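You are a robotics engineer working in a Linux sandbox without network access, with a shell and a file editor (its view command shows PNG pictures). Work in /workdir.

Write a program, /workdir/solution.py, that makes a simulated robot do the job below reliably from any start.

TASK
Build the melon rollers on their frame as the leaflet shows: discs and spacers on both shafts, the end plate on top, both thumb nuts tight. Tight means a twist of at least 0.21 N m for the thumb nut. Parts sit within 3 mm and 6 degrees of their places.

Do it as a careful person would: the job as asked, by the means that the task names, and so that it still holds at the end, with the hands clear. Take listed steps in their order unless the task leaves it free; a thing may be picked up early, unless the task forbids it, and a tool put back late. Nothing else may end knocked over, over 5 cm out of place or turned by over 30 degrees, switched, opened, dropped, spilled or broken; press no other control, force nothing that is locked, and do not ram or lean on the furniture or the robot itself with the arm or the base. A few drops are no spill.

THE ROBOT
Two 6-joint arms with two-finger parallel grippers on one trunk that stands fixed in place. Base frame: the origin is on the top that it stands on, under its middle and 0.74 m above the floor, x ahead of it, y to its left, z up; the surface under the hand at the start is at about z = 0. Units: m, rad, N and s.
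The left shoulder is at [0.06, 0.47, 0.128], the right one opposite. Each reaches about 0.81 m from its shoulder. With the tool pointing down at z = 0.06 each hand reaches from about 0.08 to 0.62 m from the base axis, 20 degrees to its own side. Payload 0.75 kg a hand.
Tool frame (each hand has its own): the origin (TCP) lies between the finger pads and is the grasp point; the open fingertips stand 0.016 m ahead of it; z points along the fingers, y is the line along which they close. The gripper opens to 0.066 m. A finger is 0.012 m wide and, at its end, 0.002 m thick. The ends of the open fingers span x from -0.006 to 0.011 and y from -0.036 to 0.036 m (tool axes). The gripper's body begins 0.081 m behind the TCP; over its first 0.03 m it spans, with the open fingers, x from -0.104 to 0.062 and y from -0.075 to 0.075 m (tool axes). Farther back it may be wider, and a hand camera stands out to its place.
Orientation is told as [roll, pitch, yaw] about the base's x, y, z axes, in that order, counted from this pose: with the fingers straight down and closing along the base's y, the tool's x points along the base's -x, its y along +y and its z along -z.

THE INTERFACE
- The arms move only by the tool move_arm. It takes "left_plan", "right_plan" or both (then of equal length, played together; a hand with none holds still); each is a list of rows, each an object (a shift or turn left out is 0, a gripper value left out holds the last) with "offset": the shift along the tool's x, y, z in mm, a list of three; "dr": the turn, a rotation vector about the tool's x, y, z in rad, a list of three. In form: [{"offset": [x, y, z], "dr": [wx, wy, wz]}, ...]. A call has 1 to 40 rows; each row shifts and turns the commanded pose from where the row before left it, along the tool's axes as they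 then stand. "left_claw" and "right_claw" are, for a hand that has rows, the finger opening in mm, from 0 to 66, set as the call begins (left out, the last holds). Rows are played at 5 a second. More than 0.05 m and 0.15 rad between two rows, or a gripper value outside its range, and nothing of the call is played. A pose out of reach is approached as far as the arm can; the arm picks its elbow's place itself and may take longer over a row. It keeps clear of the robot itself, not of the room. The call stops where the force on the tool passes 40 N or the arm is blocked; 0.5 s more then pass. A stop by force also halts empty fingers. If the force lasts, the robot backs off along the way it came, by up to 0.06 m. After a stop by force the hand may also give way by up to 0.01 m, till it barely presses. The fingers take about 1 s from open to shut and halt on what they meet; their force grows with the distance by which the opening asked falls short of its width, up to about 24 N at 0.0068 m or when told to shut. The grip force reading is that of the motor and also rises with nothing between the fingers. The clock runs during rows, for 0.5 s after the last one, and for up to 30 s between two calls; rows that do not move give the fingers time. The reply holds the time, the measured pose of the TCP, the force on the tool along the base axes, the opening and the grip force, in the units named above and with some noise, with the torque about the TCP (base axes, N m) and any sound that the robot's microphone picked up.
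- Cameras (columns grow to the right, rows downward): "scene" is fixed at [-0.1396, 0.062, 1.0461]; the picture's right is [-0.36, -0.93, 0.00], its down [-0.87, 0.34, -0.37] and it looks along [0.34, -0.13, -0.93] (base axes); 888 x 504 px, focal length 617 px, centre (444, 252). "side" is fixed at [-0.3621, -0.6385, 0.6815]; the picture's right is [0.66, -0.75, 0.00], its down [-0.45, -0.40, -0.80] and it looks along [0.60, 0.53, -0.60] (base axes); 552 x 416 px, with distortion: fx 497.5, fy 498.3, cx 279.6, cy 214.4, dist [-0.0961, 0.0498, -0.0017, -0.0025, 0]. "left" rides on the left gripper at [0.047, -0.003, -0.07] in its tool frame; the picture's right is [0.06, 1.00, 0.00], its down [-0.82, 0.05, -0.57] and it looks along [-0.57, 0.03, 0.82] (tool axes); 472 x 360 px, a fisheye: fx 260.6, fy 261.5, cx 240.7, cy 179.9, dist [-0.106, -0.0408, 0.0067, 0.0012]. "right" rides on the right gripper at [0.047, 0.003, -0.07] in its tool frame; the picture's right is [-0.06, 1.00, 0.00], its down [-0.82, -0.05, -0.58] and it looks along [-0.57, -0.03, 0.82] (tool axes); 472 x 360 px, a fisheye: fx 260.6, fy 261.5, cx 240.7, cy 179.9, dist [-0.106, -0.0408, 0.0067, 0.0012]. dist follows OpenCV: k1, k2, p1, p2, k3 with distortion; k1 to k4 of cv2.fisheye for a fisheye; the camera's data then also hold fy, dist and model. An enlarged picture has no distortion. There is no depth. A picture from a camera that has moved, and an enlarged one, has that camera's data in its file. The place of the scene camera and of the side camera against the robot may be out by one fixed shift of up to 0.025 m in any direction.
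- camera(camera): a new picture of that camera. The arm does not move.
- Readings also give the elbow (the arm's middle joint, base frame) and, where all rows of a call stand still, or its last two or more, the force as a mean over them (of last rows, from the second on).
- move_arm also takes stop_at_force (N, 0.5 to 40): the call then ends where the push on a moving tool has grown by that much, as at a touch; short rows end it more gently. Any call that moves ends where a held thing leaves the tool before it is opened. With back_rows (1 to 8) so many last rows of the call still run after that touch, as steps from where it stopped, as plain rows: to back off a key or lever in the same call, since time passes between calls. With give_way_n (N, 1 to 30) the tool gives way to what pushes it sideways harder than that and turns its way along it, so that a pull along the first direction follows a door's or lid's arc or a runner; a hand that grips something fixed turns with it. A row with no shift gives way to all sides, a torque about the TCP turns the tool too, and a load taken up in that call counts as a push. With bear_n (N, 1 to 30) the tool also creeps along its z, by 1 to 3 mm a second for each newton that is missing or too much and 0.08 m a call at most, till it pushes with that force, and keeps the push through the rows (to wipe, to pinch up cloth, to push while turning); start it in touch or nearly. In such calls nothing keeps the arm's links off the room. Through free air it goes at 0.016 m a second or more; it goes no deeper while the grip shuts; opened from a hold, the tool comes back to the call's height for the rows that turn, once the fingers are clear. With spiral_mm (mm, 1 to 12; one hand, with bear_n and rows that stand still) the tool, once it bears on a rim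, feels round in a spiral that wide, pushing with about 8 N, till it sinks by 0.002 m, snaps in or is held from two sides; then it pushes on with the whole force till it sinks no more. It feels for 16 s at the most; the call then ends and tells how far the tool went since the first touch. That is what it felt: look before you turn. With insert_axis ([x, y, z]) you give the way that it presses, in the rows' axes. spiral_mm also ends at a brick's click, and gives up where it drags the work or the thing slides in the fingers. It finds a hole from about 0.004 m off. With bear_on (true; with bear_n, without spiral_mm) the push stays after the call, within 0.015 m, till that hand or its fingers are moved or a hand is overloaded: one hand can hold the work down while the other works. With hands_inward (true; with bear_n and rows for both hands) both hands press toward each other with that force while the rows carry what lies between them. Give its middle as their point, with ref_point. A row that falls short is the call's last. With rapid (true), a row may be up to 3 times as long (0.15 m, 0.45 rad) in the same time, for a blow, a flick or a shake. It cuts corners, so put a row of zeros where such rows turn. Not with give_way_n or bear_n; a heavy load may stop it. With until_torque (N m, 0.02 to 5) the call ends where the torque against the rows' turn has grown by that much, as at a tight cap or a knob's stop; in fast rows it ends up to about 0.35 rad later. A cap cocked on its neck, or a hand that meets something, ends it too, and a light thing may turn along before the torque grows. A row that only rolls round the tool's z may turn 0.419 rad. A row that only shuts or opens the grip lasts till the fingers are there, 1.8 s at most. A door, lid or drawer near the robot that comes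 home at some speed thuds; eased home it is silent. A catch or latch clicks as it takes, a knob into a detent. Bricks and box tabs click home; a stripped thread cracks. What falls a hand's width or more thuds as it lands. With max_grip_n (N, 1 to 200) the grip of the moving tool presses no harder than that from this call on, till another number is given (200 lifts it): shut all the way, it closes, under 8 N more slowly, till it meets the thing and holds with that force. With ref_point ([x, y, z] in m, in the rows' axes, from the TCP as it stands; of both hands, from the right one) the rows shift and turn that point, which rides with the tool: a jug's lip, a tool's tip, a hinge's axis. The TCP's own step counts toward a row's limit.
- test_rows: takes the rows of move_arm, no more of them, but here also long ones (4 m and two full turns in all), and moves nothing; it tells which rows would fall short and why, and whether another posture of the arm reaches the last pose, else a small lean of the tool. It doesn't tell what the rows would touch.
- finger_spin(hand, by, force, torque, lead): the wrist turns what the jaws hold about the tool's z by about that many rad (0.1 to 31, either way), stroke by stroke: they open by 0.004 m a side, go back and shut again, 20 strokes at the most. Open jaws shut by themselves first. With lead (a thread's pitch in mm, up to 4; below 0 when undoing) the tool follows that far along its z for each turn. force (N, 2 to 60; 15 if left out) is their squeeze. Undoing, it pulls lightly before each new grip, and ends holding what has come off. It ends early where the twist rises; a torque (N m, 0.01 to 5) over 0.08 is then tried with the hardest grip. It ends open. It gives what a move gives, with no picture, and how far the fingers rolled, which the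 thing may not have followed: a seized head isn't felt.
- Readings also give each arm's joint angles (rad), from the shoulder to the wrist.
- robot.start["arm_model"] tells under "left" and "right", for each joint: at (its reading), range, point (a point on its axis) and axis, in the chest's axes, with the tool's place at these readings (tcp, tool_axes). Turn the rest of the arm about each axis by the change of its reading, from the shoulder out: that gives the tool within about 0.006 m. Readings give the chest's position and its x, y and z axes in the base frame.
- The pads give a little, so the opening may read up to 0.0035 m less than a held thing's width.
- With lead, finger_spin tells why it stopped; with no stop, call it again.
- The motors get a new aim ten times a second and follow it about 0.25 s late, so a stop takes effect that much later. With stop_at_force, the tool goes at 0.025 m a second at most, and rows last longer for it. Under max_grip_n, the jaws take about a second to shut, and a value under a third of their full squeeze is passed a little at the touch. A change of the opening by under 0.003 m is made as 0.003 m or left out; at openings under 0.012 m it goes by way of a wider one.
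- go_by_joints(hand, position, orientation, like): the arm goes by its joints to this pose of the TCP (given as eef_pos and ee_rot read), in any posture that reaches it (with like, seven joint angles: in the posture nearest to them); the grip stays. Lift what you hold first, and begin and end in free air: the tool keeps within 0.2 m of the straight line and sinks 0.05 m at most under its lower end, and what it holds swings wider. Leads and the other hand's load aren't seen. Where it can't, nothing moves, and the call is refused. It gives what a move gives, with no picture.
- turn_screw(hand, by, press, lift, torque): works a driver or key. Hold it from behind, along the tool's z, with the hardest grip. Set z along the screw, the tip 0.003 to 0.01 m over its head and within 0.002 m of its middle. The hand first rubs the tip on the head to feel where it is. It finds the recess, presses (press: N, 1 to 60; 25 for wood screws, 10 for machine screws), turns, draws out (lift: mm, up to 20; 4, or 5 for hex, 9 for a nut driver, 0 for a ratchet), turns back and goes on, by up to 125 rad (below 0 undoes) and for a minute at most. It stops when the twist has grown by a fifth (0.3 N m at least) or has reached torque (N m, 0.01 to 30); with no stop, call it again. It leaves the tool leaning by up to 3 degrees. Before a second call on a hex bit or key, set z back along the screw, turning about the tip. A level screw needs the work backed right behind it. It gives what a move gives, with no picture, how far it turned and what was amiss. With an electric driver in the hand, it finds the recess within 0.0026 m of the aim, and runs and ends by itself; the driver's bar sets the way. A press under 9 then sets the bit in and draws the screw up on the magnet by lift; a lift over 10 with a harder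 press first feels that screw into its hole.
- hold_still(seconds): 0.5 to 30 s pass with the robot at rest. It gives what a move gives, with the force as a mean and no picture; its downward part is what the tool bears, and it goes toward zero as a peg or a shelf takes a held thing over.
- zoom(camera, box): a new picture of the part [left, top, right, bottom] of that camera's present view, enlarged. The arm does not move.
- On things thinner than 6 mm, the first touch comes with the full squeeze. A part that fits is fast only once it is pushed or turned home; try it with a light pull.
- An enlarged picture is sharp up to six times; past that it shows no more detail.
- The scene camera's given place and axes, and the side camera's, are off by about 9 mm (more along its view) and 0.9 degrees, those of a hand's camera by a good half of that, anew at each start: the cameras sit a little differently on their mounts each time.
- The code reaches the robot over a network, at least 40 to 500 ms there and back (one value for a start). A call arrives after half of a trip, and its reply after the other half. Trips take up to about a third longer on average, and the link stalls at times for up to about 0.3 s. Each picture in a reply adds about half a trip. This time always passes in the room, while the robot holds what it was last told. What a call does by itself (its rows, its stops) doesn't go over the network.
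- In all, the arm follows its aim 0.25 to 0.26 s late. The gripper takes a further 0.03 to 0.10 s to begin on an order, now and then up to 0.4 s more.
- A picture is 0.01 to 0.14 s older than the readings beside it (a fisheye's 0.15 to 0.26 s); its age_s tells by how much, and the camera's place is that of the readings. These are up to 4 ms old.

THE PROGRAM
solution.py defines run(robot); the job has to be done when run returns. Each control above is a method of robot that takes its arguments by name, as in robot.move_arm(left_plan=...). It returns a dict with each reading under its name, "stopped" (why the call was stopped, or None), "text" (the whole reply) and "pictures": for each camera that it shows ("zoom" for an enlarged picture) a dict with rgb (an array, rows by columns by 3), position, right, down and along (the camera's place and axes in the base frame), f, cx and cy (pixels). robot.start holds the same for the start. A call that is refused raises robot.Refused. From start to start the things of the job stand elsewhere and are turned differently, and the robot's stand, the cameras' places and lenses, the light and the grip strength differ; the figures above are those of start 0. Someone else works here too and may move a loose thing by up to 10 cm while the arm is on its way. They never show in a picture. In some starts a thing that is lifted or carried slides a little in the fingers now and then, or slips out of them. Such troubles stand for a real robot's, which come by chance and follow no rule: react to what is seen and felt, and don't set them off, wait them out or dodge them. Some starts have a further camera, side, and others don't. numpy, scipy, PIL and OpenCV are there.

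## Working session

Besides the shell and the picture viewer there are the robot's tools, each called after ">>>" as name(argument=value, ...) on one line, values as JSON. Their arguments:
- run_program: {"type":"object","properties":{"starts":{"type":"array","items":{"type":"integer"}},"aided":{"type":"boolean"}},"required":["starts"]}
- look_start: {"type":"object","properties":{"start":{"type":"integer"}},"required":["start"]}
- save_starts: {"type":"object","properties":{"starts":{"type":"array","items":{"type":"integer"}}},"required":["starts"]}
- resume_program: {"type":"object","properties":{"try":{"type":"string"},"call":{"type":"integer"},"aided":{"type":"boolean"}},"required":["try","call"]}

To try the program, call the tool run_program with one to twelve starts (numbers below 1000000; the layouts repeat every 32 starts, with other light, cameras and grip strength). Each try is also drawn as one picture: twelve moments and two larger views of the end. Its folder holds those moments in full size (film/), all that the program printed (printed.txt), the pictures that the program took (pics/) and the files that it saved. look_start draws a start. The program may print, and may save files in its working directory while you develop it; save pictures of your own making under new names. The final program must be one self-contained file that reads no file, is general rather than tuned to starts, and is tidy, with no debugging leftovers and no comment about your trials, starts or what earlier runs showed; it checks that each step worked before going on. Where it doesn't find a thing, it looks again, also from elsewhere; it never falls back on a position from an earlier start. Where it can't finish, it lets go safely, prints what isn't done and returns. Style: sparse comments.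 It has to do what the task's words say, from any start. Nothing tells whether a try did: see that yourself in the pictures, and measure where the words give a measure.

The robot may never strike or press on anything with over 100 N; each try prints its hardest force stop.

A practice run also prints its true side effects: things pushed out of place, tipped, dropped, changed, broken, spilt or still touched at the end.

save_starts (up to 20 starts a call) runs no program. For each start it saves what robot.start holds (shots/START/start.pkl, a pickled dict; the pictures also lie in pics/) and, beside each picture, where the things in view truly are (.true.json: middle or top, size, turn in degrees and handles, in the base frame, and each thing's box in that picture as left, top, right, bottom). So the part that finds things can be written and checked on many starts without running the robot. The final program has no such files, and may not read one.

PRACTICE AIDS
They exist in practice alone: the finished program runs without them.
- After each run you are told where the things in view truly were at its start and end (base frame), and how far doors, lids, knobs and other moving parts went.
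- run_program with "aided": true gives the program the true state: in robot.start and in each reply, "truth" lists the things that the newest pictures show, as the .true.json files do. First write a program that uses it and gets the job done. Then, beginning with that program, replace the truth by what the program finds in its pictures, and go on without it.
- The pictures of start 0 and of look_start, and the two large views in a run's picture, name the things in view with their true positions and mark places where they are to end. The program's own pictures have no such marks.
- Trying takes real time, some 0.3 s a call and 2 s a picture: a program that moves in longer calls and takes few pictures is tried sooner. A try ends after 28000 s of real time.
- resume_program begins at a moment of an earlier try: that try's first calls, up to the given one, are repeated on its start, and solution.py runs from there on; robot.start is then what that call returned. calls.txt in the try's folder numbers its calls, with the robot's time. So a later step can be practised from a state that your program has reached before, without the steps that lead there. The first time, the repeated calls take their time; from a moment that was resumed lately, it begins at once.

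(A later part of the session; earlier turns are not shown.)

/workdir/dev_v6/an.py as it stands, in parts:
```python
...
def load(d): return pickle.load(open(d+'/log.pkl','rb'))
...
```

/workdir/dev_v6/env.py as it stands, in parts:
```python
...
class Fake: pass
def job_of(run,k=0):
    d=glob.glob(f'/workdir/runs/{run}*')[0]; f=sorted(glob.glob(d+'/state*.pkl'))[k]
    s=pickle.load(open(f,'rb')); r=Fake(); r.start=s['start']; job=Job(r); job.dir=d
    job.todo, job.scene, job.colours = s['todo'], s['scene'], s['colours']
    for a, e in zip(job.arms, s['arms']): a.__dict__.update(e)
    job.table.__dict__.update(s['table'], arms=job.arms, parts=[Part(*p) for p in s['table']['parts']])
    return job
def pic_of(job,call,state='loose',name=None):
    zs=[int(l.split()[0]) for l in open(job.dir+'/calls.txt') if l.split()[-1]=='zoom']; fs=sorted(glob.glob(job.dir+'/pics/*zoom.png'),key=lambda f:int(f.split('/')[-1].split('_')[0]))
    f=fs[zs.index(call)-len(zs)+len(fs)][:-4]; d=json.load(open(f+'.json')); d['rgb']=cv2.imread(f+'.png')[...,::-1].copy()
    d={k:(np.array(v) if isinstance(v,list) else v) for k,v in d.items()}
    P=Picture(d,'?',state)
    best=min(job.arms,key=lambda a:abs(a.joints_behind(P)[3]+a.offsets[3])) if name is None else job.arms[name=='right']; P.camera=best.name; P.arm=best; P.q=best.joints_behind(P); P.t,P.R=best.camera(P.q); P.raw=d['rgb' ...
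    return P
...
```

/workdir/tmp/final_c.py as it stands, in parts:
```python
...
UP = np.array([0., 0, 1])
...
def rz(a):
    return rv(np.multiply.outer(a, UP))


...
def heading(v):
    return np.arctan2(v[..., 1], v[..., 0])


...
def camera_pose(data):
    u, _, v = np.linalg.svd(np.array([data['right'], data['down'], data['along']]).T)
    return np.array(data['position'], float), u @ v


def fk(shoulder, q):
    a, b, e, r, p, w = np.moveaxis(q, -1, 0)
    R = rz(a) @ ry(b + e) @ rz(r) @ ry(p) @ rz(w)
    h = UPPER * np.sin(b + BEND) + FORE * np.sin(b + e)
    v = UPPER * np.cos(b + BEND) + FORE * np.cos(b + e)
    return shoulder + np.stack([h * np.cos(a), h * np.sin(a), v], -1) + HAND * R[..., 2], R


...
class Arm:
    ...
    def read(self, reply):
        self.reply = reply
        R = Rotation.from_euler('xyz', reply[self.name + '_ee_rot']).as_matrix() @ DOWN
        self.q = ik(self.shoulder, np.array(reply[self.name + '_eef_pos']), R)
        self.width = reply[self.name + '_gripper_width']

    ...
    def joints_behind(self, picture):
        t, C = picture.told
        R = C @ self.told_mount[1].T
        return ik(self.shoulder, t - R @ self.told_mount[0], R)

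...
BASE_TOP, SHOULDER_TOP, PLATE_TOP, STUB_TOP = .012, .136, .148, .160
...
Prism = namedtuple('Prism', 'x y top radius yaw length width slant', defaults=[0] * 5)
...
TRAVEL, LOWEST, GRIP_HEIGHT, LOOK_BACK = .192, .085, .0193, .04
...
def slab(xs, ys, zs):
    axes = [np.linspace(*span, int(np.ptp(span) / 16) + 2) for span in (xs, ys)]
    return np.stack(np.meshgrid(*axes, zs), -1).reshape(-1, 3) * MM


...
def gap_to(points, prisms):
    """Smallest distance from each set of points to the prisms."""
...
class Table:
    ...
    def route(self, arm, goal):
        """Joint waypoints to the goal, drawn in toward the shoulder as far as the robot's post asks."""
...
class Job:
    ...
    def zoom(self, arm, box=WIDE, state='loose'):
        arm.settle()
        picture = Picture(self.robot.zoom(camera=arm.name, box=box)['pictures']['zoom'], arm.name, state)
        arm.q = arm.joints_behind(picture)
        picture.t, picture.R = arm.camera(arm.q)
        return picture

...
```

```bash
cd /workdir; tail -n 90 runs/057_start43027/log.txt | cut -c1-220
```

```text
744 keys {'2.49 times; it has an f, cx and cy of its own': ''}
744 stub 0 [-19.7   0.7  -0.3] 0.35
744 SETBACK 1221.2 the shaft was not found
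747 keys {'4.27 times; it has an f, cx and cy of its own': ''}
747 creep [1.4 0.9 0.1]
747 stub 0 [ 3.2 -5.4  0.1] 0.11
748 stub 0 [-19.8   0.8  -0.3] 0.33
748 SETBACK 1225.1 the shaft was not found
751 creep [1.5 0.7 0.1]
751 stub 0 [3.9 0.3 0. ] 0.12
752 stub 0 [-19.8   0.8  -0.3] 0.37
752 SETBACK 1229.0 the shaft was not found
755 keys {'4.44 times; it has an f, cx and cy of its own': ''}
755 creep [ 1.2  0.9 -0.1]
755 stub 0 [ 3.2 -5.5  0.1] 0.11
756 keys {'2.57 times; it has an f, cx and cy of its own': ''}
756 stub 0 [-18.5  -0.1  -0.2] 0.31
756 SETBACK 1232.9 the shaft was not found
759 creep [ 1.3  1.  -0.2]
759 stub 0 [ 4.2  3.3 -0.1] 0.09
760 stub 0 [-19.8   0.8  -0.4] 0.36
760 SETBACK 1236.8 the shaft was not found
763 keys {'4.11 times; it has an f, cx and cy of its own': ''}
763 creep [ 1.5  0.7 -0.2]
763 stub 0 [ 3.4  2.1 -0. ] 0.14
764 keys {'2.35 times; it has an f, cx and cy of its own': ''}
764 stub 0 [-19.8   0.7  -0.3] 0.36
764 SETBACK 1240.6 the shaft was not found
767 creep [ 1.1  0.5 -0.1]
767 stub 0 [ 3.5 -2.3 -0. ] 0.13
768 stub 0 [-19.8   0.7   0.3] 0.37
768 SETBACK 1244.5 the shaft was not found
771 keys {'4.43 times; it has an f, cx and cy of its own': ''}
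771 creep [ 1.2  0.7 -0.2]
771 stub 0 [ 2.6 -6.2 -0. ] 0.13
772 stub 0 [-18.2   0.9   0.4] 0.31
772 SETBACK 1248.5 the shaft was not found
775 keys {'4.38 times; it has an f, cx and cy of its own': ''}
775 creep [ 1.1  0.7 -0.1]
775 stub 0 [3.1 2.1 0.2] 0.14
776 stub 0 [-20.    0.6  -0.4] 0.38
776 SETBACK 1252.5 the shaft was not found
779 creep [ 1.4  0.8 -0.2]
779 stub 0 [3.6 4.5 0.1] 0.11
780 keys {'2.45 times; it has an f, cx and cy of its own': ''}
780 stub 0 [-19.7   0.8  -0.3] 0.38
780 SETBACK 1256.3 the shaft was not found
783 keys {'4.29 times; it has an f, cx and cy of its own': ''}
783 creep [ 1.4  0.6 -0.1]
783 stub 0 [ 3.6  4.  -0. ] 0.13
784 stub 0 [-19.9   0.7  -0.4] 0.37
784 SETBACK 1260.6 the shaft was not found
787 keys {'4.39 times; it has an f, cx and cy of its own': ''}
787 creep [ 1.3  0.5 -0.3]
787 stub 0 [ 2.8 -6.2 -0.1] 0.13
788 stub 0 [-19.9   0.7  -0.3] 0.38
788 SETBACK 1264.5 the shaft was not found
791 creep [ 1.4  0.7 -0. ]
791 stub 0 [ 6.7  5.5 -0.1] 0.15
792 stub 0 [-19.7   0.8  -0.5] 0.35
792 SETBACK 1268.3 the shaft was not found
795 creep [ 1.3  0.5 -0.3]
795 stub 0 [6.7 5.8 0. ] 0.14
796 keys {'2.51 times; it has an f, cx and cy of its own': ''}
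796 stub 0 [-19.6   0.7  -0.1] 0.35
796 SETBACK 1272.2 the shaft was not found
799 keys {'4.51 times; it has an f, cx and cy of its own': ''}
799 creep [ 1.   0.4 -0.1]
799 stub 0 [3.8 3.6 0. ] 0.12
800 keys {'2.60 times; it has an f, cx and cy of its own': ''}
800 stub 0 [ 10.3 -12.5   0. ] 0.26
800 SETBACK 1276.3 the shaft was not found
803 keys {'4.33 times; it has an f, cx and cy of its own': ''}
803 creep [ 1.3  0.4 -0. ]
803 stub 0 [ 2.7 -6.4  0.1] 0.11
804 stub 0 [-19.8   0.7   0. ] 0.37
804 SETBACK 1280.2 the shaft was not found
807 creep [1.3 0.7 0.2]
807 stub 0 [ 4.1 -0.2  0. ] 0.15
808 stub 0 [-19.9   0.7  -0.5] 0.37
808 SETBACK 1284.1 the shaft was not found
811 keys {'4.30 times; it has an f, cx and cy of its own': ''}
811 creep [1.4 0.4 0. ]
811 stub 0 [ 2.8 -6.3  0. ] 0.11
812 stub 0 [-20.    0.5  -0.3] 0.36
812 SETBACK 1288.0 the shaft was not found
815 creep [1.  0.8 0. ]
815 stub 0 [ 2.7 -6.2  0.1] 0.16
816 stub 0 [-20.    0.7  -0.5] 0.36
816 SETBACK 1291.9 the shaft was not found
```

View /workdir/runs/057_start43027/film.png

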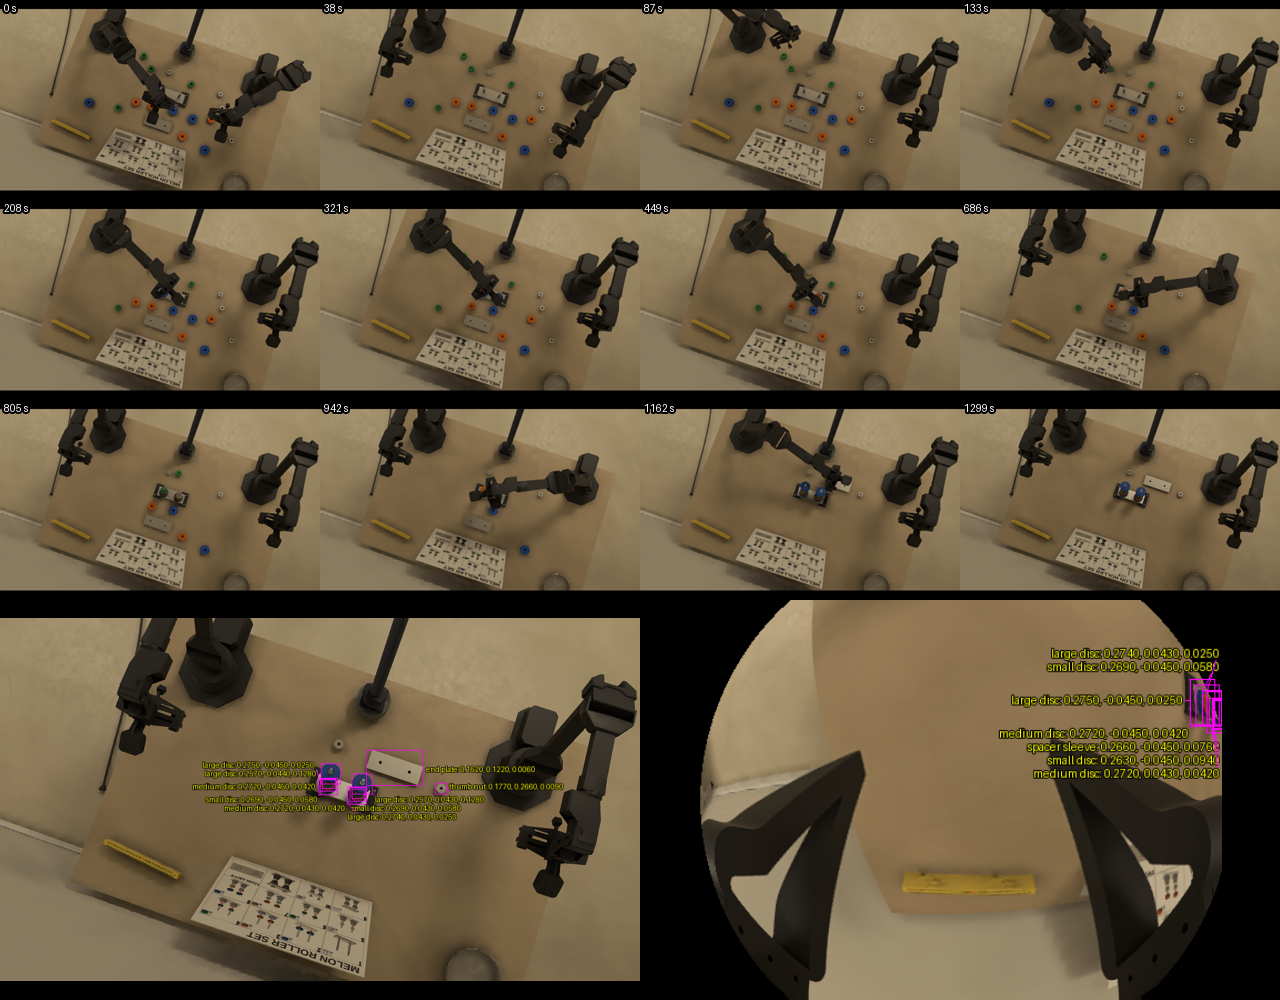

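```bash
cd /workdir; grep -v keys runs/057_start43027/log.txt | awk '$1>=620 && $1<=745' | cut -c1-220; sed -n '690,740p' runs/057_start43027/calls.txt | cut -c1-260
```

```text
622 held large disc [ 1.7 -0.3 -2.4] [ 0.2 -0.6  0.1] 0.8
623 stub 0 [0.1 0.2 0.4] 0.89
629 lower [ 1.4 -0.3 -9.5] [-3.5 -4.9 -4.8]
635 lower [ -0.1   0.9 -11. ] [2.7 5.5 0.9]
636 down [-0.6  0.1  0.6] [0.9 3.5 0.4]
641 seated large disc 0 [0.1 0.2 0.4] [ 0.1 -0.2 -0. ] 0.95 ['large disc']
641 STEP 13 ('large disc', 1) 1076.5
641 pick 1023.7 large disc left [354.2  38.9  17. ] lean 0 cost 4.8
645 creep [-0.9  0.3 -0.2]
649 creep [-1.   0.3  0.1]
649 close [-1.1 -0.1  1. ] 0.79
654 at [ 0.6 -0.   0.1] [ 3.4 -7.2 -1. ]
655 grip 0.0461 31.9
659 creep [-1.   0.5  0. ]
659 held large disc [ 0.3  0.  -2.7] [-0.  -0.7 -0.2] 0.81
660 stub 1 [-0.2 -0.2 -0. ] 0.85
665 lower [ 0.7 -0.5 -8.3] [ 2.3 -4.6  1.8]
667 lower [  1.   -0.3 -11.4] [ 1.8 -3.  -2.1]
668 down [ 1.  -0.8  2.2] [  4.9 -10.    2.5]
673 creep [-0.6  1.  -0.1]
673 seated large disc 1 [ 0.  -0.  -0.1] [-0.1 -0.  -0. ] 0.93 ['large disc']
673 STEP 14 ('end plate', 0) 1127.9
673 pick 1081.1 end plate right [453.4 -21.8  12. ] lean 25 cost 0.9
681 close [-0.2 -0.  -0.1] 0.76
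685 at [-0.  -0.6 -0.7] [-4.7 -4.1 -1.5]
686 grip 0.0556 33.3
687 put [160. 120.  12.]
699 creep [ 1.4  0.6 -0.2]
699 stub 0 [ 2.2 -5.7  0. ] 0.12
700 stub 0 [-19.7   1.1  -0.2] 0.36
700 SETBACK 1178.7 the shaft was not found
703 creep [1.4 0.7 0.1]
703 stub 0 [ 4.4  0.1 -0. ] 0.15
704 stub 0 [ 10.  -12.    0.1] 0.25
704 SETBACK 1182.5 the shaft was not found
707 creep [ 1.3  0.7 -0.2]
707 stub 0 [3.8 3.3 0. ] 0.15
708 stub 0 [-19.9   0.7  -0.5] 0.36
708 SETBACK 1186.3 the shaft was not found
711 creep [ 1.1  0.7 -0.1]
711 stub 0 [ 3.4  4.4 -0.1] 0.14
712 stub 0 [-18.2   1.6   0.2] 0.31
712 SETBACK 1190.2 the shaft was not found
715 creep [1.2 0.8 0.1]
715 stub 0 [3.6 4.  0. ] 0.14
716 stub 0 [-19.7   0.8  -0.5] 0.36
716 SETBACK 1194.0 the shaft was not found
719 creep [1.4 1.  0.1]
719 stub 0 [ 3.4  4.2 -0.1] 0.13
720 stub 0 [-18.1   1.2   0.4] 0.3
720 SETBACK 1197.9 the shaft was not found
723 creep [ 1.6  0.8 -0.3]
723 stub 0 [ 3.7  4.7 -0. ] 0.15
724 stub 0 [-19.7   0.7  -0.4] 0.37
724 SETBACK 1201.7 the shaft was not found
727 creep [1.1 0.6 0. ]
727 stub 0 [ 3.8 -1.3 -0.1] 0.14
728 stub 0 [-20.1   0.5  -0.3] 0.37
728 SETBACK 1205.6 the shaft was not found
731 creep [1.5 0.6 0.2]
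731 stub 0 [3.8 3.7 0. ] 0.13
732 stub 0 [-19.8   0.8  -0.1] 0.36
732 SETBACK 1209.4 the shaft was not found
735 creep [1.4 0.6 0.1]
735 stub 0 [ 2.9 -6.5 -0. ] 0.1
736 stub 0 [-19.8   0.6  -0.3] 0.36
736 SETBACK 1213.4 the shaft was not found
739 creep [ 1.4  0.5 -0.2]
739 stub 0 [ 2.9 -6.   0.1] 0.14
740 stub 0 [-19.7   0.7  -0.3] 0.35
740 SETBACK 1217.3 the shaft was not found
743 creep [1.6 0.7 0.1]
743 stub 0 [3.6 4.5 0. ] 0.14
744 stub 0 [-19.7   0.7  -0.3] 0.35
744 SETBACK 1221.2 the shaft was not found
690 1157.4 s zoom
691 1157.7 s test_rows
692 1160.2 s move_arm
693 1161.9 s move_arm
694 1163.2 s move_arm
695 1165.9 s move_arm
696 1171.0 s move_arm
697 1177.5 s move_arm
698 1178.7 s hold_still
699 1178.9 s zoom
700 1179.2 s zoom
701 1181.3 s move_arm
702 1182.5 s hold_still
703 1182.7 s zoom
704 1183.1 s zoom
705 1185.2 s move_arm
706 1186.3 s hold_still
707 1186.5 s zoom
708 1186.9 s zoom
709 1189.0 s move_arm
710 1190.2 s hold_still
711 1190.4 s zoom
712 1190.7 s zoom
713 1192.8 s move_arm
714 1194.0 s hold_still
715 1194.2 s zoom
716 1194.5 s zoom
717 1196.7 s move_arm
718 1197.9 s hold_still
719 1198.1 s zoom
720 1198.4 s zoom
721 1200.6 s move_arm
722 1201.7 s hold_still
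723 1201.9 s zoom
724 1202.3 s zoom
725 1204.4 s move_arm
726 1205.6 s hold_still
727 1205.8 s zoom
728 1206.1 s zoom
729 1208.3 s move_arm
730 1209.4 s hold_still
731 1209.7 s zoom
732 1210.0 s zoom
733 1212.2 s move_arm
734 1213.4 s hold_still
735 1213.6 s zoom
736 1214.0 s zoom
737 1216.1 s move_arm
738 1217.3 s hold_still
739 1217.5 s zoom
740 1217.8 s zoom
```

```bash
cd /workdir; sed -n '672,700p' runs/057_start43027/calls.txt | cut -c1-260; ls runs/057_start43027/pics | tail -90 | head -40 | tr '\n' ' '; cat tmp/v2.py; cat dev/env.py
```

```text
672 1127.9 s hold_still
673 1128.1 s zoom
674 1132.5 s move_arm
675 1136.8 s move_arm
676 1138.0 s hold_still
677 1138.2 s zoom
678 1138.7 s test_rows
679 1141.1 s move_arm
680 1142.3 s hold_still
681 1142.5 s zoom
682 1143.9 s move_arm
683 1145.2 s move_arm
684 1147.0 s move_arm
685 1148.2 s move_arm
686 1149.7 s move_arm
687 1152.4 s move_arm
688 1156.0 s move_arm
689 1157.2 s hold_still
690 1157.4 s zoom
691 1157.7 s test_rows
692 1160.2 s move_arm
693 1161.9 s move_arm
694 1163.2 s move_arm
695 1165.9 s move_arm
696 1171.0 s move_arm
697 1177.5 s move_arm
698 1178.7 s hold_still
699 1178.9 s zoom
700 1179.2 s zoom
786_zoom.json 786_zoom.png 789_zoom.json 789_zoom.png 790_zoom.json 790_zoom.png 793_zoom.json 793_zoom.png 794_zoom.json 794_zoom.png 797_zoom.json 797_zoom.png 798_zoom.json 798_zoom.png 801_zoom.json 801_zoom.png 802_zoom.json 802_zoom.png 806_zoom.json 806_zoom.png 807_zoom.json 807_zoom.png 810_zoom.json 810_zoom.png 811_zoom.json 811_zoom.png 814_zoom.json 814_zoom.png 815_zoom.json 815_zoom.png 818_zoom.json 818_zoom.png 819_zoom.json 819_zoom.png 822_zoom.json 822_zoom.png 823_zoom.json 823_zoom.png 826_zoom.json 826_zoom.png exec(open('/workdir/dev/env.py').read())
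d=glob.glob(f'/workdir/runs/{sys.argv[1]}*')[0]; calls=list(map(int,sys.argv[2:]))
class J: dir=d
def raw(call):
    zs=[int(l.split()[0]) for l in open(d+'/calls.txt') if l.split()[-1]=='zoom']; fs=sorted(glob.glob(d+'/pics/*zoom.png'),key=lambda f:int(f.split('/')[-1].split('_')[0]))
    return cv2.imread(fs[zs.index(call)-len(zs)+len(fs)])[...,::-1].copy()
grid([raw(c) for c in calls],min(3,len(calls)),'tmp/a.png',(420,420),calls)
import sys,os,pickle,glob,json,time
sys.path.insert(0,'/workdir/dev')
from an import load,grid,truth
def note(*a): print(*a)
for f in ('p_arm','p_see','p_cal','p_plan','p_job'):
    if os.path.exists(f'/workdir/dev/{f}.py'): exec(compile(open(f'/workdir/dev/{f}.py').read(),f,'exec'))
np.set_printoptions(linewidth=200,suppress=True,precision=2)
def overlay(P,items,size=400,pad=1.25):
    uv=np.vstack([P.drawn(*i)[1] for i in items]); c=(uv.min(0)+uv.max(0))/2; h=max((uv.max(0)-uv.min(0)).max()/2*pad,10); k=size/2/h
    M=np.array([[k,0,size/2-k*c[0]],[0,k,size/2-k*c[1]]]); im=cv2.warpAffine(P.rgb,M,(size,size),flags=cv2.INTER_CUBIC)
    im=np.clip(im*min(200/np.percentile(im,97),2.5),0,255).astype(np.uint8)
    for u in uv@M[:,:2].T+M[:,2]: cv2.circle(im,tuple(np.int32(u*16)),16,(255,0,255),-1,cv2.LINE_AA,4)
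    return im
class Fake: pass
def job_of(run,k=0):
    d=glob.glob(f'/workdir/runs/{run}*')[0]; f=sorted(glob.glob(d+'/state*.pkl'))[k]
    s=pickle.load(open(f,'rb')); r=Fake(); r.start=s['start']; job=Job(r); job.dir=d
    job.todo, job.scene, job.colours = s['todo'], s['scene'], s['colours']
    for a, e in zip(job.arms, s['arms']): a.__dict__.update(e)
    job.table.__dict__.update(s['table'], arms=job.arms, parts=[Part(*p) for p in s['table']['parts']])
    return job
def pic_of(job,call,state='loose',name=None):
    zs=[int(l.split()[0]) for l in open(job.dir+'/calls.txt') if l.split()[-1]=='zoom']; fs=sorted(glob.glob(job.dir+'/pics/*zoom.png'),key=lambda f:int(f.split('/')[-1].split('_')[0]))
    f=fs[zs.index(call)-len(zs)+len(fs)][:-4]; d=json.load(open(f+'.json')); d['rgb']=cv2.imread(f+'.png')[...,::-1].copy()
    d={k:(np.array(v) if isinstance(v,list) else v) for k,v in d.items()}
    P=Picture(d,'?',state)
    best=min(job.arms,key=lambda a:abs(a.joints_behind(P)[3]+a.offsets[3])) if name is None else job.arms[name=='right']; P.camera=best.name; P.arm=best; P.q=best.joints_behind(P); P.t,P.R=best.camera(P.q); P.raw=d['rgb']
    return P
def lines(job,tag): return [l.split() for l in open(job.dir+'/log.txt') if l.split()[1]==tag]
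def arm_at(job,call): return [[w for w in l if w in ('left','right')][0] for l in lines(job,'pick') if int(l[0])<call][-1]
```

```bash
cd /workdir; cat dev/p_see.py; sed -n 1,224p dev/p_cal.py
```

```text
Shape = namedtuple('Shape', 'radius height hole chamfer profile')


def round_shape(*sizes):
    """Sizes in mm; the profile holds the (radius, depth) corners that can form the silhouette."""
    return Shape(*(np.array(size) * MM for size in sizes))


def roller(r, h=17):
    return round_shape(r, h, 6.35, 1, [(r - 1.6, 0), (r, 2.1), (r, h - 2.2), (r - 1.6, h)])


SHAPES = {
    'large disc': roller(26), 'medium disc': roller(22), 'small disc': roller(18), 'spacer': roller(13, 20),
    'thumb nut': round_shape(15, 17, 4.2, 0, [(14, 0), (14.8, 1.5), (14.8, 11), (8, 11.01), (8, 17)]),
    'end plate': round_shape(28, 12, 4.7, 0, [(28, 0), (28, 12)]),
}
# How a gripped disc's radius changes along the tool's axes.
SQUASH = np.array([.3, -1.38, 0]) * MM
PLATE_END, SPAN = .078, .044
BASE_TOP, SHOULDER_TOP, PLATE_TOP, STUB_TOP = .012, .136, .148, .160
JIG = (.0995, .042)


def ring(radius, count, centre=(0, 0, 0)):
    angle = np.arange(count) * 2 * np.pi / count
    out = np.stack([np.cos(angle), np.sin(angle), 0 * angle], -1)
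    return out * radius + centre, out


def tumbled_outline(kind, eye):
    """Points and tangents of a round part's rims, flanks and knurl, less what the part itself hides."""
    shape, edges = SHAPES[kind], []
    for radius, depth in [*shape.profile, (shape.hole + shape.chamfer, 0), (shape.hole + shape.chamfer, shape.height)]:
        points, out = ring(radius, 32, -depth * UP)
        edges.append((points, np.cross(UP, out)))
    for (radius, top), (other, bottom) in zip(shape.profile, shape.profile[1:]):
        spread = np.linspace(-1, 1, 7 if kind == 'thumb nut' and top < .005 else 2) * (radius == other)
        for angle in heading(eye) + spread * np.arccos(min(radius / norm(eye[:2]), 1)) if spread.any() else []:
            points = radius * rz(angle)[:, 0] - np.arange(top + MM, bottom, 2 * MM)[:, None] * UP
            edges.append((points, points * 0 + UP))
    points, tangents = (np.vstack(part) for part in zip(*edges))
    sight = points[:, None] + unit(eye - points)[:, None] * np.geomspace(.0004, .05, 30)[:, None]
    solid = np.interp(-sight[..., 2], shape.profile[:, 1], shape.profile[:, 0], 0, 0)
    shown = (norm(sight[..., :2]) > solid - .0001).all(1)
    return points[shown], tangents[shown]


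def outline(kind, eye, state):
    """Points and tangents of the edges seen from the eye; the origin is the middle of the top."""
    if state == 'fallen':
        return tumbled_outline(kind, eye)
    if kind in ('stub', 'stub in plate'):
        radius, depth = (.006, STUB_TOP - SHOULDER_TOP + .0004) if kind == 'stub' else (.0047, STUB_TOP - PLATE_TOP)
        foot, out = ring(radius, 32, -depth * UP)
        shown = norm((foot + (eye - foot) * depth / (eye[2] + depth))[:, :2]) > .0042
        edges = [ring(.00297, 40), (foot[shown], out[shown])]
    elif kind == 'end plate':
        shape = SHAPES[kind]
        edges = [ring(shape.hole, 20, (side * SPAN, 0, 0)) for side in (-1, 1)]
        for out in ring(1, 4)[1]:
            half, along = np.array([PLATE_END, shape.radius, 0]), np.cross(UP, out)
            points = half * (out + np.linspace(-.9, .9, 12 + 8 * round(abs(out[1])))[:, None] * along)
            edges.append((points, points * 0 + out))
            if (eye - half * out) @ out > .2 * eye[2]:
                edges.append((points[::2] - shape.height * UP, points[::2] * 0 + out))
    else:
        shape = SHAPES[kind]
        rim, out = ring(shape.radius, 56)
        slope = ((eye - rim) * out).sum(1) / eye[2]
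        corner = shape.profile[np.argmax(shape.profile[:, 0] + shape.profile[:, 1] * slope[:, None], 1)]
        free = abs(out[:, 1]) < (.88 if state == 'held' else 2)
        near = free & (slope > .15)
        edges = [((out * corner[:, :1] - UP * corner[:, 1:])[free], out[free]),
                 (out[near] * shape.profile[0, 0], out[near])]
        if state != 'stacked':
            edges.append(ring(shape.hole, 28, -shape.chamfer * UP))
        if state == 'held' and shape.chamfer:
            bore, out = ring(shape.hole, 56, (shape.chamfer - shape.height) * UP)
            edges.append((bore[out[:, 0] > .8], out[out[:, 0] > .8]))
        if state == 'held' and 'disc' in kind:
            edges = [(points * (1 + SQUASH / shape.radius), out) for points, out in edges]
    points, out = (np.vstack(part) for part in zip(*edges))
    return points, np.cross(UP, out)


def sample(image, uv):
    flat = np.clip(uv, -9, 9999).astype(np.float32).reshape(-1, uv.shape[-2], 2)
    values = cv2.remap(image, flat, None, cv2.INTER_LINEAR)
    return values.reshape(uv.shape[:-1] + image.shape[2:])


class Picture:
    """A pinhole picture; t and R place its camera in the base frame."""

    def __init__(self, data, camera, state='loose'):
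        self.camera, self.state = camera, state
        self.f, self.centre = data['f'], np.array([data['cx'], data['cy']]) - .5
        self.t, self.R = self.told = camera_pose(data)
        self.rgb = cv2.GaussianBlur(data['rgb'].astype(np.float32), (0, 0), .7)
        self.find_edges()

    def find_edges(self):
        gx, gy = (cv2.Sobel(self.rgb, -1, *d, scale=.125) for d in ((1, 0), (0, 1)))
        xx, xy, yy = (gx * gx).sum(2), (gx * gy).sum(2), (gy * gy).sum(2)
        self.noise = max(np.median(xx + yy), .1) ** .5
        self.edges = np.dstack([xx - yy, 2 * xy]) / (xx + yy + (2.5 * self.noise) ** 2)[..., None]

    def without_shadows(self, near):
        """A copy that keeps only the sharp edges, for finding a part in any attitude."""
        other, scale = copy(self), self.f / norm(near - self.t)
        other.state, other.rgb = 'fallen', self.rgb - cv2.GaussianBlur(self.rgb, (0, 0), max(.8 * MM * scale, 1.5))
        other.find_edges()
        other.edges = cv2.GaussianBlur(other.edges, (0, 0), .3 * MM * scale)
        return other

    def pixels(self, points):
        x = (points - self.t) @ self.R
        return x[..., :2] / np.maximum(x[..., 2:], 1e-3) * self.f + self.centre

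    def rays(self, uv):
        xy = (uv - self.centre) / self.f
        return unit(np.concatenate([xy, np.ones_like(xy[..., :1])], -1))

    def at_level(self, p, z):
        """The point at this height that is seen where p is."""
        return self.t + (p - self.t) * (z - self.t[2]) / (p[2] - self.t[2])

    def shows(self, points, margin=2):
        uv = self.pixels(points)
        return ((uv > margin) & (uv < np.array(self.rgb.shape[1::-1]) - 1 - margin)).all(-1)

    def drawn(self, kind, p, R):
        """The outline at this pose: offsets from p, pixels, and normals in the picture."""
        points, tangents = outline(kind, (self.t - p) @ R, self.state)
        points = points @ R.T
        uv = self.pixels(p + points)
        along = unit(self.pixels(p + points + tangents @ R.T * 1e-4) - uv)
        return points, uv, along[:, ::-1] * [1, -1]

    def match(self, kind, p, R, shifts=np.zeros((1, 3))):
        """How well (0 to 1) the picture's edges run along the outline, for each shift."""
        points, _, n = self.drawn(kind, p, R)
        seen = sample(self.edges, self.pixels(p + shifts[:, None] + points))
        return (seen * np.c_[n[:, 0] ** 2 - n[:, 1] ** 2, 2 * n[:, 0] * n[:, 1]]).sum(2).mean(1)

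    def fit(self, kind, p, R, slack, reach=2 * MM):
        """Draws the outline onto the nearest edges. The slack is the doubt in the six degrees of freedom."""
        moved, prior = np.zeros(6), np.array(slack) ** -2
        scale = self.f / ((p - self.t) @ self.R[:, 2])
        for width in np.maximum(reach * scale * np.array([1, .6, .35, .2, .1, .1]), 1.2):
            points, uv, n = self.drawn(kind, p, R)
            steps = np.arange(-int(4 * width) - 1, int(4 * width) + 2) / 2
            across = uv[:, None] + n[:, None] * steps[:, None]
            rise = norm(sample(self.rgb, across + .7 * n[:, None]) - sample(self.rgb, across - .7 * n[:, None]))
            peak = (rise[:, 1:-1] >= rise[:, :-2]) & (rise[:, 1:-1] > rise[:, 2:])
            merit = peak * (rise ** .7 * np.exp(-.5 * (steps / width) ** 2))[:, 1:-1]
            k, i = merit.argmax(1), np.arange(len(uv))
            a, b, c = rise[i, k], rise[i, k + 1], rise[i, k + 2]
            miss = steps[k + 1] + .25 * np.clip((a - c) / np.minimum(a - 2 * b + c, -1e-6), -1, 1)
            worth = peak[i, k] * self.shows(p + points) * b ** 2 / (b ** 2 + (5 * self.noise) ** 2)
            x = (p + points - self.t) @ self.R
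            pull = np.c_[n, -(n * x[:, :2]).sum(1) / x[:, 2]] @ self.R.T * self.f / x[:, 2:]
            J, step = np.c_[pull, np.cross(points, pull)], np.zeros(6)
            for spread in (width, .6 * width, .4 * width):
                weight = worth / (1 + ((miss - J @ step) / spread) ** 2) / 2
                step = np.linalg.solve(J.T * weight @ J + np.diag(prior), J.T * weight @ miss - moved * prior)
            p, R, moved = p + step[:3], rv(step[3:]) @ R, moved + step
        aligned = (sample(self.edges, uv) * np.c_[n[:, 0] ** 2 - n[:, 1] ** 2, 2 * n[:, 0] * n[:, 1]]).sum(1)
        return p, R, np.mean(np.maximum(aligned, 0) / (1 + (miss / max(1.2, .4 * MM * scale)) ** 4) * (worth > 0))


Part = namedtuple('Part', 'kind p yaw score tilt', defaults=[0])
ON_TABLE = [3 * MM, 3 * MM, 3 * MM, .02, .02, .1]
FINGERTIPS = np.array([[.0079, -.0333, .016], [.0079, .0333, .016]])


def axis_of(part):
    return rz(part.yaw) @ ry(part.tilt) @ UP


def plane(height, step):
    x, y = np.meshgrid(np.arange(-.18, .68, step), np.arange(-.62, .62, step), indexing='ij')
    return np.stack([x, y, 0 * x + height], -1)


def well_seen(picture, points):
    d = points - picture.t
    return picture.shows(points) & (-d[..., 2] > .55 * norm(d)) & (picture.f > 380 * (d @ picture.R[:, 2]))


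def chroma(rgb):
    logs = np.log(rgb + 8)
    return logs[..., [0, 2]] - logs[..., 1:2]


def table_colour(pictures):
    points = plane(0, .01)[10:60, 15:-15]
    colours = np.vstack([sample(p.rgb, p.pixels(points))[well_seen(p, points)] for p in pictures])
    return np.median(colours[colours.max(1) > .6 * np.percentile(colours.max(1), 75)], 0)


def colour_round(picture, p, radius=.0105):
    return np.median(sample(picture.rgb, picture.pixels(ring(radius, 24, p)[0])), 0)


def kinds_by_colour(picture, top, table):
    red, blue = chroma(colour_round(picture, top)) - chroma(table)
    if blue > .6 and red < -.4:
        return ['large disc']
    if red > .25 and blue < -.25:
        return ['medium disc']
    if red < -.5:
        return ['small disc']
    return ['spacer', 'thumb nut']


def locate(picture, kind, p, R, reach, slack):
    """Searches round p in the part's own plane, then fits."""
    step = np.clip(1.5 * ((p - picture.t) @ picture.R[:, 2]) / picture.f, reach / 50, MM)
    x, y = np.meshgrid(*[np.arange(-reach, reach + step / 2, step)] * 2)
    grid = np.c_[x.ravel(), y.ravel()] @ R.T[:2]
    return picture.fit(kind, p + grid[picture.match(kind, p, R, grid).argmax()], R, slack,
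                       .4 * MM if 'stub' in kind else 2 * MM)


def find_parts(picture, table, slack=ON_TABLE):
    """Every part has a dark hole: tries the outlines at each one."""
    points = plane(.016, 1.5 * MM)
    light = np.log(sample(picture.rgb, picture.pixels(points)).max(2) + 5)
    light = cv2.GaussianBlur(light, (0, 0), .8)
    around = np.min([np.roll(light, np.int32(np.round(d[:2])), (0, 1)) for d in ring(6.3, 12)[0]], 0)
    depth = around - light
    spots = points[(depth > .15) & (depth == ndi.maximum_filter(depth, 9))]
    found, holes = [], []
    for spot in spots[well_seen(picture, spots)]:
        kinds, fits = kinds_by_colour(picture, spot, table), []
        for kind in kinds:
            p, _, score = locate(picture, kind, picture.at_level(spot, SHAPES[kind].height), np.eye(3), 4 * MM, slack)
            fits.append(Part(kind, p, 0, score))
        if len(kinds) > 1:
            holes.append(picture.at_level(spot, SHAPES['end plate'].height))
            # Spacers are lighter than the table; drawings on the leaflet have no table round them.
            ground = colour_round(picture, at_height(spot, 0), .03)
            bias = .1 if colour_round(picture, spot).max() > 1.1 * ground.max() else -.1
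            fits = [fits[0] if fits[0].score + bias > fits[1].score else fits[1]]
            if fits[0].score < .62 and norm(chroma(ground) - chroma(table)) > .1:
                continue
        found += fits
    for a, b in combinations(holes, 2):
        if abs(norm(a - b) - 2 * SPAN) < 5 * MM:
            p, R, score = locate(picture, 'end plate', (a + b) / 2, rz(heading(a - b)), 3 * MM, slack)
            found.append(Part('end plate', p, heading(R[:, 0]), score))
    return [part for part in found if part.score > .45]


def attitudes(kind):
    """Each way in which a round part can rest: yaw, tilt, axes, and its top as seen from under its rim's middle."""
    profile, nut = SHAPES[kind].profile, kind == 'thumb nut'
    turns = [(yaw, tilt) for tilt in [90, 41][:1 + nut] for yaw in range(0, 180 + 180 * nut, 12)]
    for yaw, tilt in np.radians([(0, 0), (0, 180)][:1 + nut] + turns):
        R = rz(yaw) @ ry(tilt)
        yield yaw, tilt, R, at_height(R[:, 2] * profile[1:3, 1].mean(), max(profile @ [np.sin(tilt), np.cos(tilt)]))


def find_fallen(pictures, kind, near, laid):
    """The place and attitude, close to the point, in which the part fits all pictures best, if it is there."""
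    near, shifts = at_height(near, 0), np.stack(np.mgrid[-15:16, -15:16, :1], -1).reshape(-1, 3) * MM
    pictures, fits = [picture.without_shadows(near) for picture in pictures], []
    for yaw, tilt, R, top in attitudes(kind):
        scores = np.array([picture.match(kind, near + top, R, shifts) for picture in pictures])
        scores = ndi.maximum_filter(scores.reshape(-1, 31, 31), (1, 3, 3)).mean(0).ravel()
        p = near + shifts[scores == scores.max()].mean(0)
        fits.append(Part(kind, at_height(p, SHAPES[kind].height), yaw, scores.max(), tilt))
    # A nut's hub shows only faintly: the way in which the part was laid down settles a close call.
    part = max(fits, key=lambda part: part.score * (1.2 if part.tilt > 3 else 1 + .15 * axis_of(part) @ laid))
    face = np.vstack([ring(radius * MM, 40, at_height(part.p, .014))[0] for radius in range(2, 16)])
    detail = min(sample(norm(p.edges), p.pixels(face)).mean() - np.median(norm(p.edges)) for p in pictures)
    note('fallen', kind, [(round(np.degrees(t)), max((round(float(f.score), 2), round(np.degrees(f.yaw))) for f in fits if f.tilt == t)) for t in {f.tilt for f in fits}], part.p * 1e3, round(detail, 2))  # DEV
    return part if part.score > .1 and detail > .08 else None


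def find_strays(pictures, free, near):
    """Small patches of sharp edges on the free parts of the table, the likeliest first."""
    points = plane(.014, 2 * MM)
    layers = np.ma.array([sample(norm(p.without_shadows(near).edges), p.pixels(points)) for p in pictures],
                         mask=[~well_seen(p, points) for p in pictures])
    edges = np.ma.median(layers, 0).filled(0)
    edges = np.where(free(points), np.maximum(edges - np.median(edges[edges > 0]), 0), 0)
    patch = cv2.GaussianBlur(edges, (0, 0), 4)
    patch -= np.mean([np.roll(patch, np.int32(d[:2]), (0, 1)) for d in ring(18, 12)[0]], 0) * 2
    peaks = (patch > .03) & (patch == ndi.maximum_filter(patch, 21))
    note('strays', sorted(((round(float(v), 2), (p[:2] * 1e3).round().astype(int).tolist()) for v, p in zip(patch[peaks], points[peaks])), reverse=True)[:6])  # DEV
    return points[peaks][np.argsort(-patch[peaks] / (.1 + norm(points[peaks] - at_height(near, 0))))]


def find_frame(pictures, tables):
    """Middle and heading of the frame, from its two black brackets in a top view made of all pictures."""
    step = 2 * MM
    points = plane(BASE_TOP, step)
    layers = np.ma.array([np.log(sample(p.rgb, p.pixels(points)).max(2) / table.max() + .05)
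                          for p, table in zip(pictures, tables)], mask=[~well_seen(p, points) for p in pictures])
    light = np.minimum(np.ma.median(layers, 0).filled(0), 0).astype(np.float32)
    offsets = np.stack(np.mgrid[-62:63, -62:63, :1], -1)[:, :, 0] * step
    between_arms = (points[..., 0] > .06) & (points[..., 0] < .45) & (abs(points[..., 1]) < .25)

    def mean(mask):
        return cv2.filter2D(light, -1, (mask / mask.sum()).astype(np.float32))

    def best(yaw):
        signed, across, _ = np.moveaxis(offsets @ rz(yaw), -1, 0)
        along, across = abs(signed), abs(across)
        black = (along < JIG[0]) & (across < JIG[1]) & (along > .056) & ((along > PLATE_END) | (across > .028))
        near = (along < JIG[0] + .012) & (across < JIG[1] + .012) & (along > .04) & ~black
        score = np.min([mean(near & half) - mean(black & half) for half in (signed < 0, signed > 0)], 0) * between_arms
        return score.max(), points.reshape(-1, 3)[score.argmax()], yaw

    yaw = max(map(best, np.radians(np.arange(0, 180, 6))), key=lambda b: b[0])[2]
    score, centre, yaw = max(map(best, yaw + np.radians(np.arange(-3, 4))), key=lambda b: b[0])
    note('frame', score, centre, np.degrees(yaw))  # DEV
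    return (centre, yaw) if score > .3 else None


def fingertips(pictures):
    """Camera rays to the inner corners of the open fingertips, which are dark in every picture."""
    light = cv2.resize(np.max([p.rgb.max(2) for p in pictures], 0), None, fx=4, fy=4, interpolation=cv2.INTER_CUBIC)
    dark = light < cv2.threshold(np.uint8(np.clip(light, 0, 255)), 0, 255, cv2.THRESH_OTSU)[0] * .8
    labels, tips = ndi.label(dark)[0], []
    for side, half in zip((-1, 1), np.hsplit(labels, 2)):
        v, u = np.nonzero(labels == np.bincount(half[half > 0]).argmax())
        reach = -side * u - 1.2 * v
        tips.append(np.c_[u, v][reach > reach.max() - 1.5].mean(0))
    return pictures[0].rays((np.array(tips) + .5) / 4 - .5)


def cluster(parts, gate):
    """Groups sightings of the same thing; returns lists of indices."""
    groups = []
    for i, part in enumerate(parts):
        gaps = [norm((np.median([parts[j].p for j in g], 0) - part.p)[:2]) if parts[g[0]].kind == part.kind else 9
                for g in groups]
        if gaps and min(gaps) < gate:
            groups[np.argmin(gaps)].append(i)
        else:
            groups.append([i])
    return groups


def calibrate(arms, views, colours):
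    """Bundle adjustment of joint offsets and camera mounts on the discs. Returns the scene camera's pose."""
    names = ['scene'] + [arm.name for arm in arms]
    tips = [fingertips(views[arm.name]) for arm in arms]
    joints = [np.array([arm.joints_behind(p) for p in views[arm.name]]) for arm in arms]
    pictures = [p for name in names for p in views[name]]
    tables = [colours[name] for name in names for _ in views[name]]
    doubt = np.r_[[.012] * 3, [.015] * 3, ([.015, .015, .015, .06, .025, .05] + [.006] * 3 + [.007] * 3) * 2]
    height, (t0, R0) = SHAPES['large disc'].height, pictures[0].told

    def poses(x):
        count = len(views['scene'])
        ts, Rs = [np.tile(t0 + x[:3], (count, 1))], [np.tile(rv(x[3:6]) @ R0, (count, 1, 1))]
        for arm, q, y in zip(arms, joints, x[6:30].reshape(2, 12)):
            arm.offsets, arm.mount = y[:6], (arm.told_mount[0] + y[6:9], rv(y[9:]) @ arm.told_mount[1])
            t, R = arm.camera(q)
            ts.append(t)
            Rs.append(R)
        return np.vstack(ts), np.vstack(Rs)

    def misses(x):
        t, R = poses(x)
        marks = np.c_[x[30:].reshape(-1, 2), np.full(len(groups), height)]
        discs = (unit(np.einsum('ni,nij->nj', marks[mark] - t[view], R[view])) - rays[used]) / .0015
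        fingers = [(unit((FINGERTIPS - arm.mount[0]) @ arm.mount[1]) - tip) / .0015 for arm, tip in zip(arms, tips)]
        return np.r_[(discs / (1 + norm(discs)[:, None] ** 2 / 6) ** power).ravel(), np.ravel(fingers), x[:30] / doubt]

    x = np.zeros(30)
    for gate, power, slack in ((.055, .25, .01), (.025, .35, None), (.012, .35, .003), (.008, .35, None)):
        if slack:
            seen = [(k, part) for k, p in enumerate(pictures)
                    for part in find_parts(p, tables[k], [slack] * 3 + [6 * slack] * 3) if 'disc' in part.kind]
            index = np.array([k for k, _ in seen])
            rays = np.array([unit(part.p - pictures[k].t) @ pictures[k].R for k, part in seen])
        t, R = poses(x)
        ways = np.einsum('nij,nj->ni', R[index], rays)
        spots = t[index] + ways * (height - t[index, 2:]) / ways[:, 2:]
        groups = [g for g in cluster([part._replace(p=p) for (_, part), p in zip(seen, spots)], gate) if len(g) > 2]
        used, mark = np.concatenate(groups), np.repeat(np.arange(len(groups)), [len(g) for g in groups])
        view = index[used]
        x = least_squares(misses, np.r_[x[:30], np.ravel([np.median(spots[g, :2], 0) for g in groups])],
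                          x_scale='jac', max_nfev=40).x
        for picture, t, R in zip(pictures, *poses(x)):
            picture.t, picture.R = t, R
        note('cal', len(used), len(groups), np.degrees(x[6:12]).round(1), np.degrees(x[18:24]).round(1), np.median(norm(misses(x)[:3 * len(used)].reshape(-1, 3))).round(2)) if gate < .01 else 0  # DEV
    return pictures[0].t, pictures[0].R
```

```bash
cd /workdir; python tmp/v2.py 057_start43027 673 677 681 690 699 700
```

```text
(no output)
```

View /workdir/tmp/a.png

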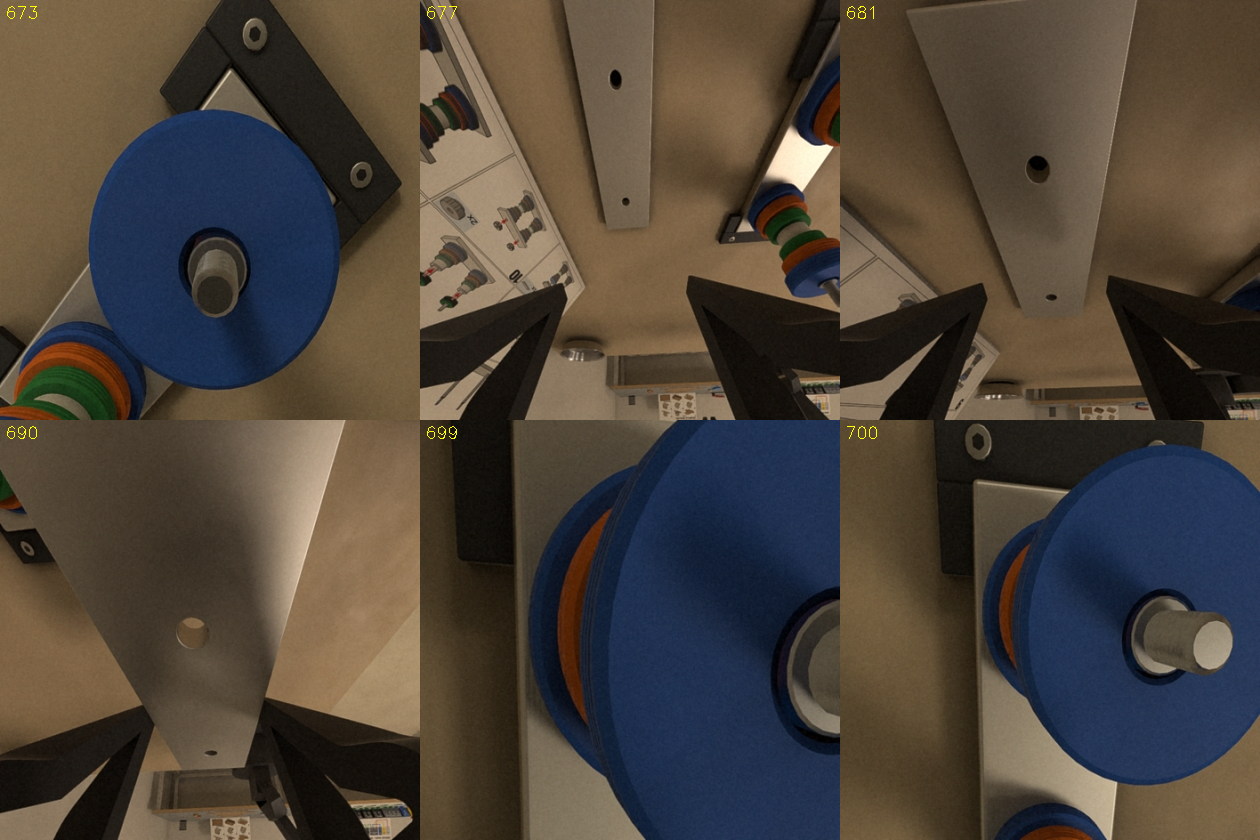

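```bash
cd /workdir; cat > tmp/y1.py <<'E'
exec(open('/workdir/dev/env.py').read())
job=job_of('057_start43027',-1); T=job.table; arm=job.arms[1]
print('stubs',np.array(T.stubs)*1e3, 'yaw',np.degrees(T.yaw))
P0=pic_of(job,677,name='right'); P1=pic_of(job,690,name='right')
for P in (P0,P1):
    p,R=fk(arm.shoulder,P.q+arm.offsets); print(p*1e3,np.degrees(P.q),R[:,2])
arm.q=P0.q; arm.held='end plate'; arm.width=.056
p0,R0=arm.pose
plate=(slab((-78,78),(-28,28),[0])@rz(heading(R0[:,0])).T - GRIP_HEIGHT*UP)@R0   # tool axes
stops=[arm.q]+list(T.route(arm,P1.q))
print(len(stops))
for a,b in zip(stops,stops[1:]):
    start=fk(arm.shoulder,a+arm.offsets)[0]; end=fk(arm.shoulder,b+arm.offsets)[0]
    for s in np.linspace(0,1,15):
        p,R=fk(arm.shoulder,a+(b-a)*s+arm.offsets); p[2]=max(p[2],min(start[2],end[2]))
        pts=p+plate@R.T
        g=gap_to(pts[None],[Prism(*st[:2],STUB_TOP,.007) for st in T.stubs])
        print(round(s,2),p*1e3,'lowest',round(pts[:,2].min()*1e3),'gap',g*1e3)
E
python tmp/y1.py
```

```text
stubs [[274.64 -46.56 160.  ]
 [273.22  41.74 160.  ]] yaw 90.0
[452.12 -22.26 190.01] [ 42.77  40.07  39.77  19.14  81.93 -45.47] [ 0.    0.42 -0.91]
[160.65 117.97 179.5 ] [ 78.48  34.08  52.13   6.52  69.55 -11.51] [-0.01  0.4  -0.92]
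2
0.0 [452.12 -22.26 190.01] lowest 171 gap [142.26]
0.07 [434.46  -6.96 188.97] lowest 169 gap [124.36]
0.14 [416.19   7.61 187.97] lowest 168 gap [105.89]
0.21 [397.34  21.42 187.02] lowest 166 gap [86.85]
0.29 [377.92  34.45 186.11] lowest 165 gap [67.05]
0.36 [357.99  46.68 185.24] lowest 164 gap [49.14]
0.43 [337.56  58.09 184.42] lowest 163 gap [28.97]
0.5 [316.68  68.66 183.64] lowest 162 gap [8.5]
0.57 [295.38  78.38 182.91] lowest 161 gap [4.57]
0.64 [273.69  87.23 182.23] lowest 161 gap [4.23]
0.71 [251.65  95.19 181.59] lowest 160 gap [3.39]
0.79 [229.29 102.26 181.  ] lowest 160 gap [9.84]
0.86 [206.64 108.42 180.45] lowest 159 gap [32.29]
0.93 [183.75 113.66 179.95] lowest 159 gap [55.26]
1.0 [160.65 117.97 179.5 ] lowest 159 gap [77.8]
```

```bash
cd /workdir; cat > tmp/y2.py <<'E'
exec(open('/workdir/dev/env.py').read())
from collections import defaultdict
out=defaultdict(list)
for d in sorted(glob.glob('/workdir/runs/0[345]*')):
    if not glob.glob(d+'/state*.pkl') or not os.path.exists(d+'/log.txt'): continue
    if int(d.split('/')[-1][:3]) not in (33,34,35,44,57): continue
    job=job_of(d.split('/')[-1],0)
    zs=[int(l.split()[0]) for l in open(d+'/calls.txt') if l.split()[-1]=='zoom']; fs=sorted(glob.glob(d+'/pics/*zoom.json'),key=lambda f:int(f.split('/')[-1].split('_')[0]))
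    def pose(call,arm):
        i=zs.index(call)-len(zs)+len(fs)
        if i<0: return None
        P=Fake(); P.told=camera_pose(json.load(open(fs[i])))
        return fk(arm.shoulder,arm.joints_behind(P)+arm.offsets)
    kind=arm=None
    for l in open(d+'/log.txt'):
        w=l.split(); c=int(w[0])
        if w[1]=='pick':
            name=[x for x in w if x in('left','right')][0]; arm=job.arms[name=='right']; kind=' '.join(w[3:w.index(name)]); lean=w[w.index('lean')+1]
        if w[1] in('pick','put','held'):
            z=c if w[1]=='held' else min([z for z in zs if z>c],default=None)
            pr=pose(z,arm) if z else None
            if pr is not None: out[w[1],kind if w[1]!='pick' else ''].append((round(pr[0][2]*1e3,1),lean,d.split('/')[-1],z))
for k,v in sorted(out.items()):
    z=np.array([x[0] for x in v]); print(k,len(v),np.percentile(z,[0,5,25,50,75,95,100]),sorted(v)[:4] )
E
python tmp/y2.py
```

```text
Traceback (most recent call last):
  File "/workdir/tmp/y2.py", line 21, in <module>
    pr=pose(z,arm) if z else None
       ~~~~^^^^^^^
  File "/workdir/tmp/y2.py", line 10, in pose
    i=zs.index(call)-len(zs)+len(fs)
      ~~~~~~~~^^^^^^
ValueError: 731 is not in list
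```

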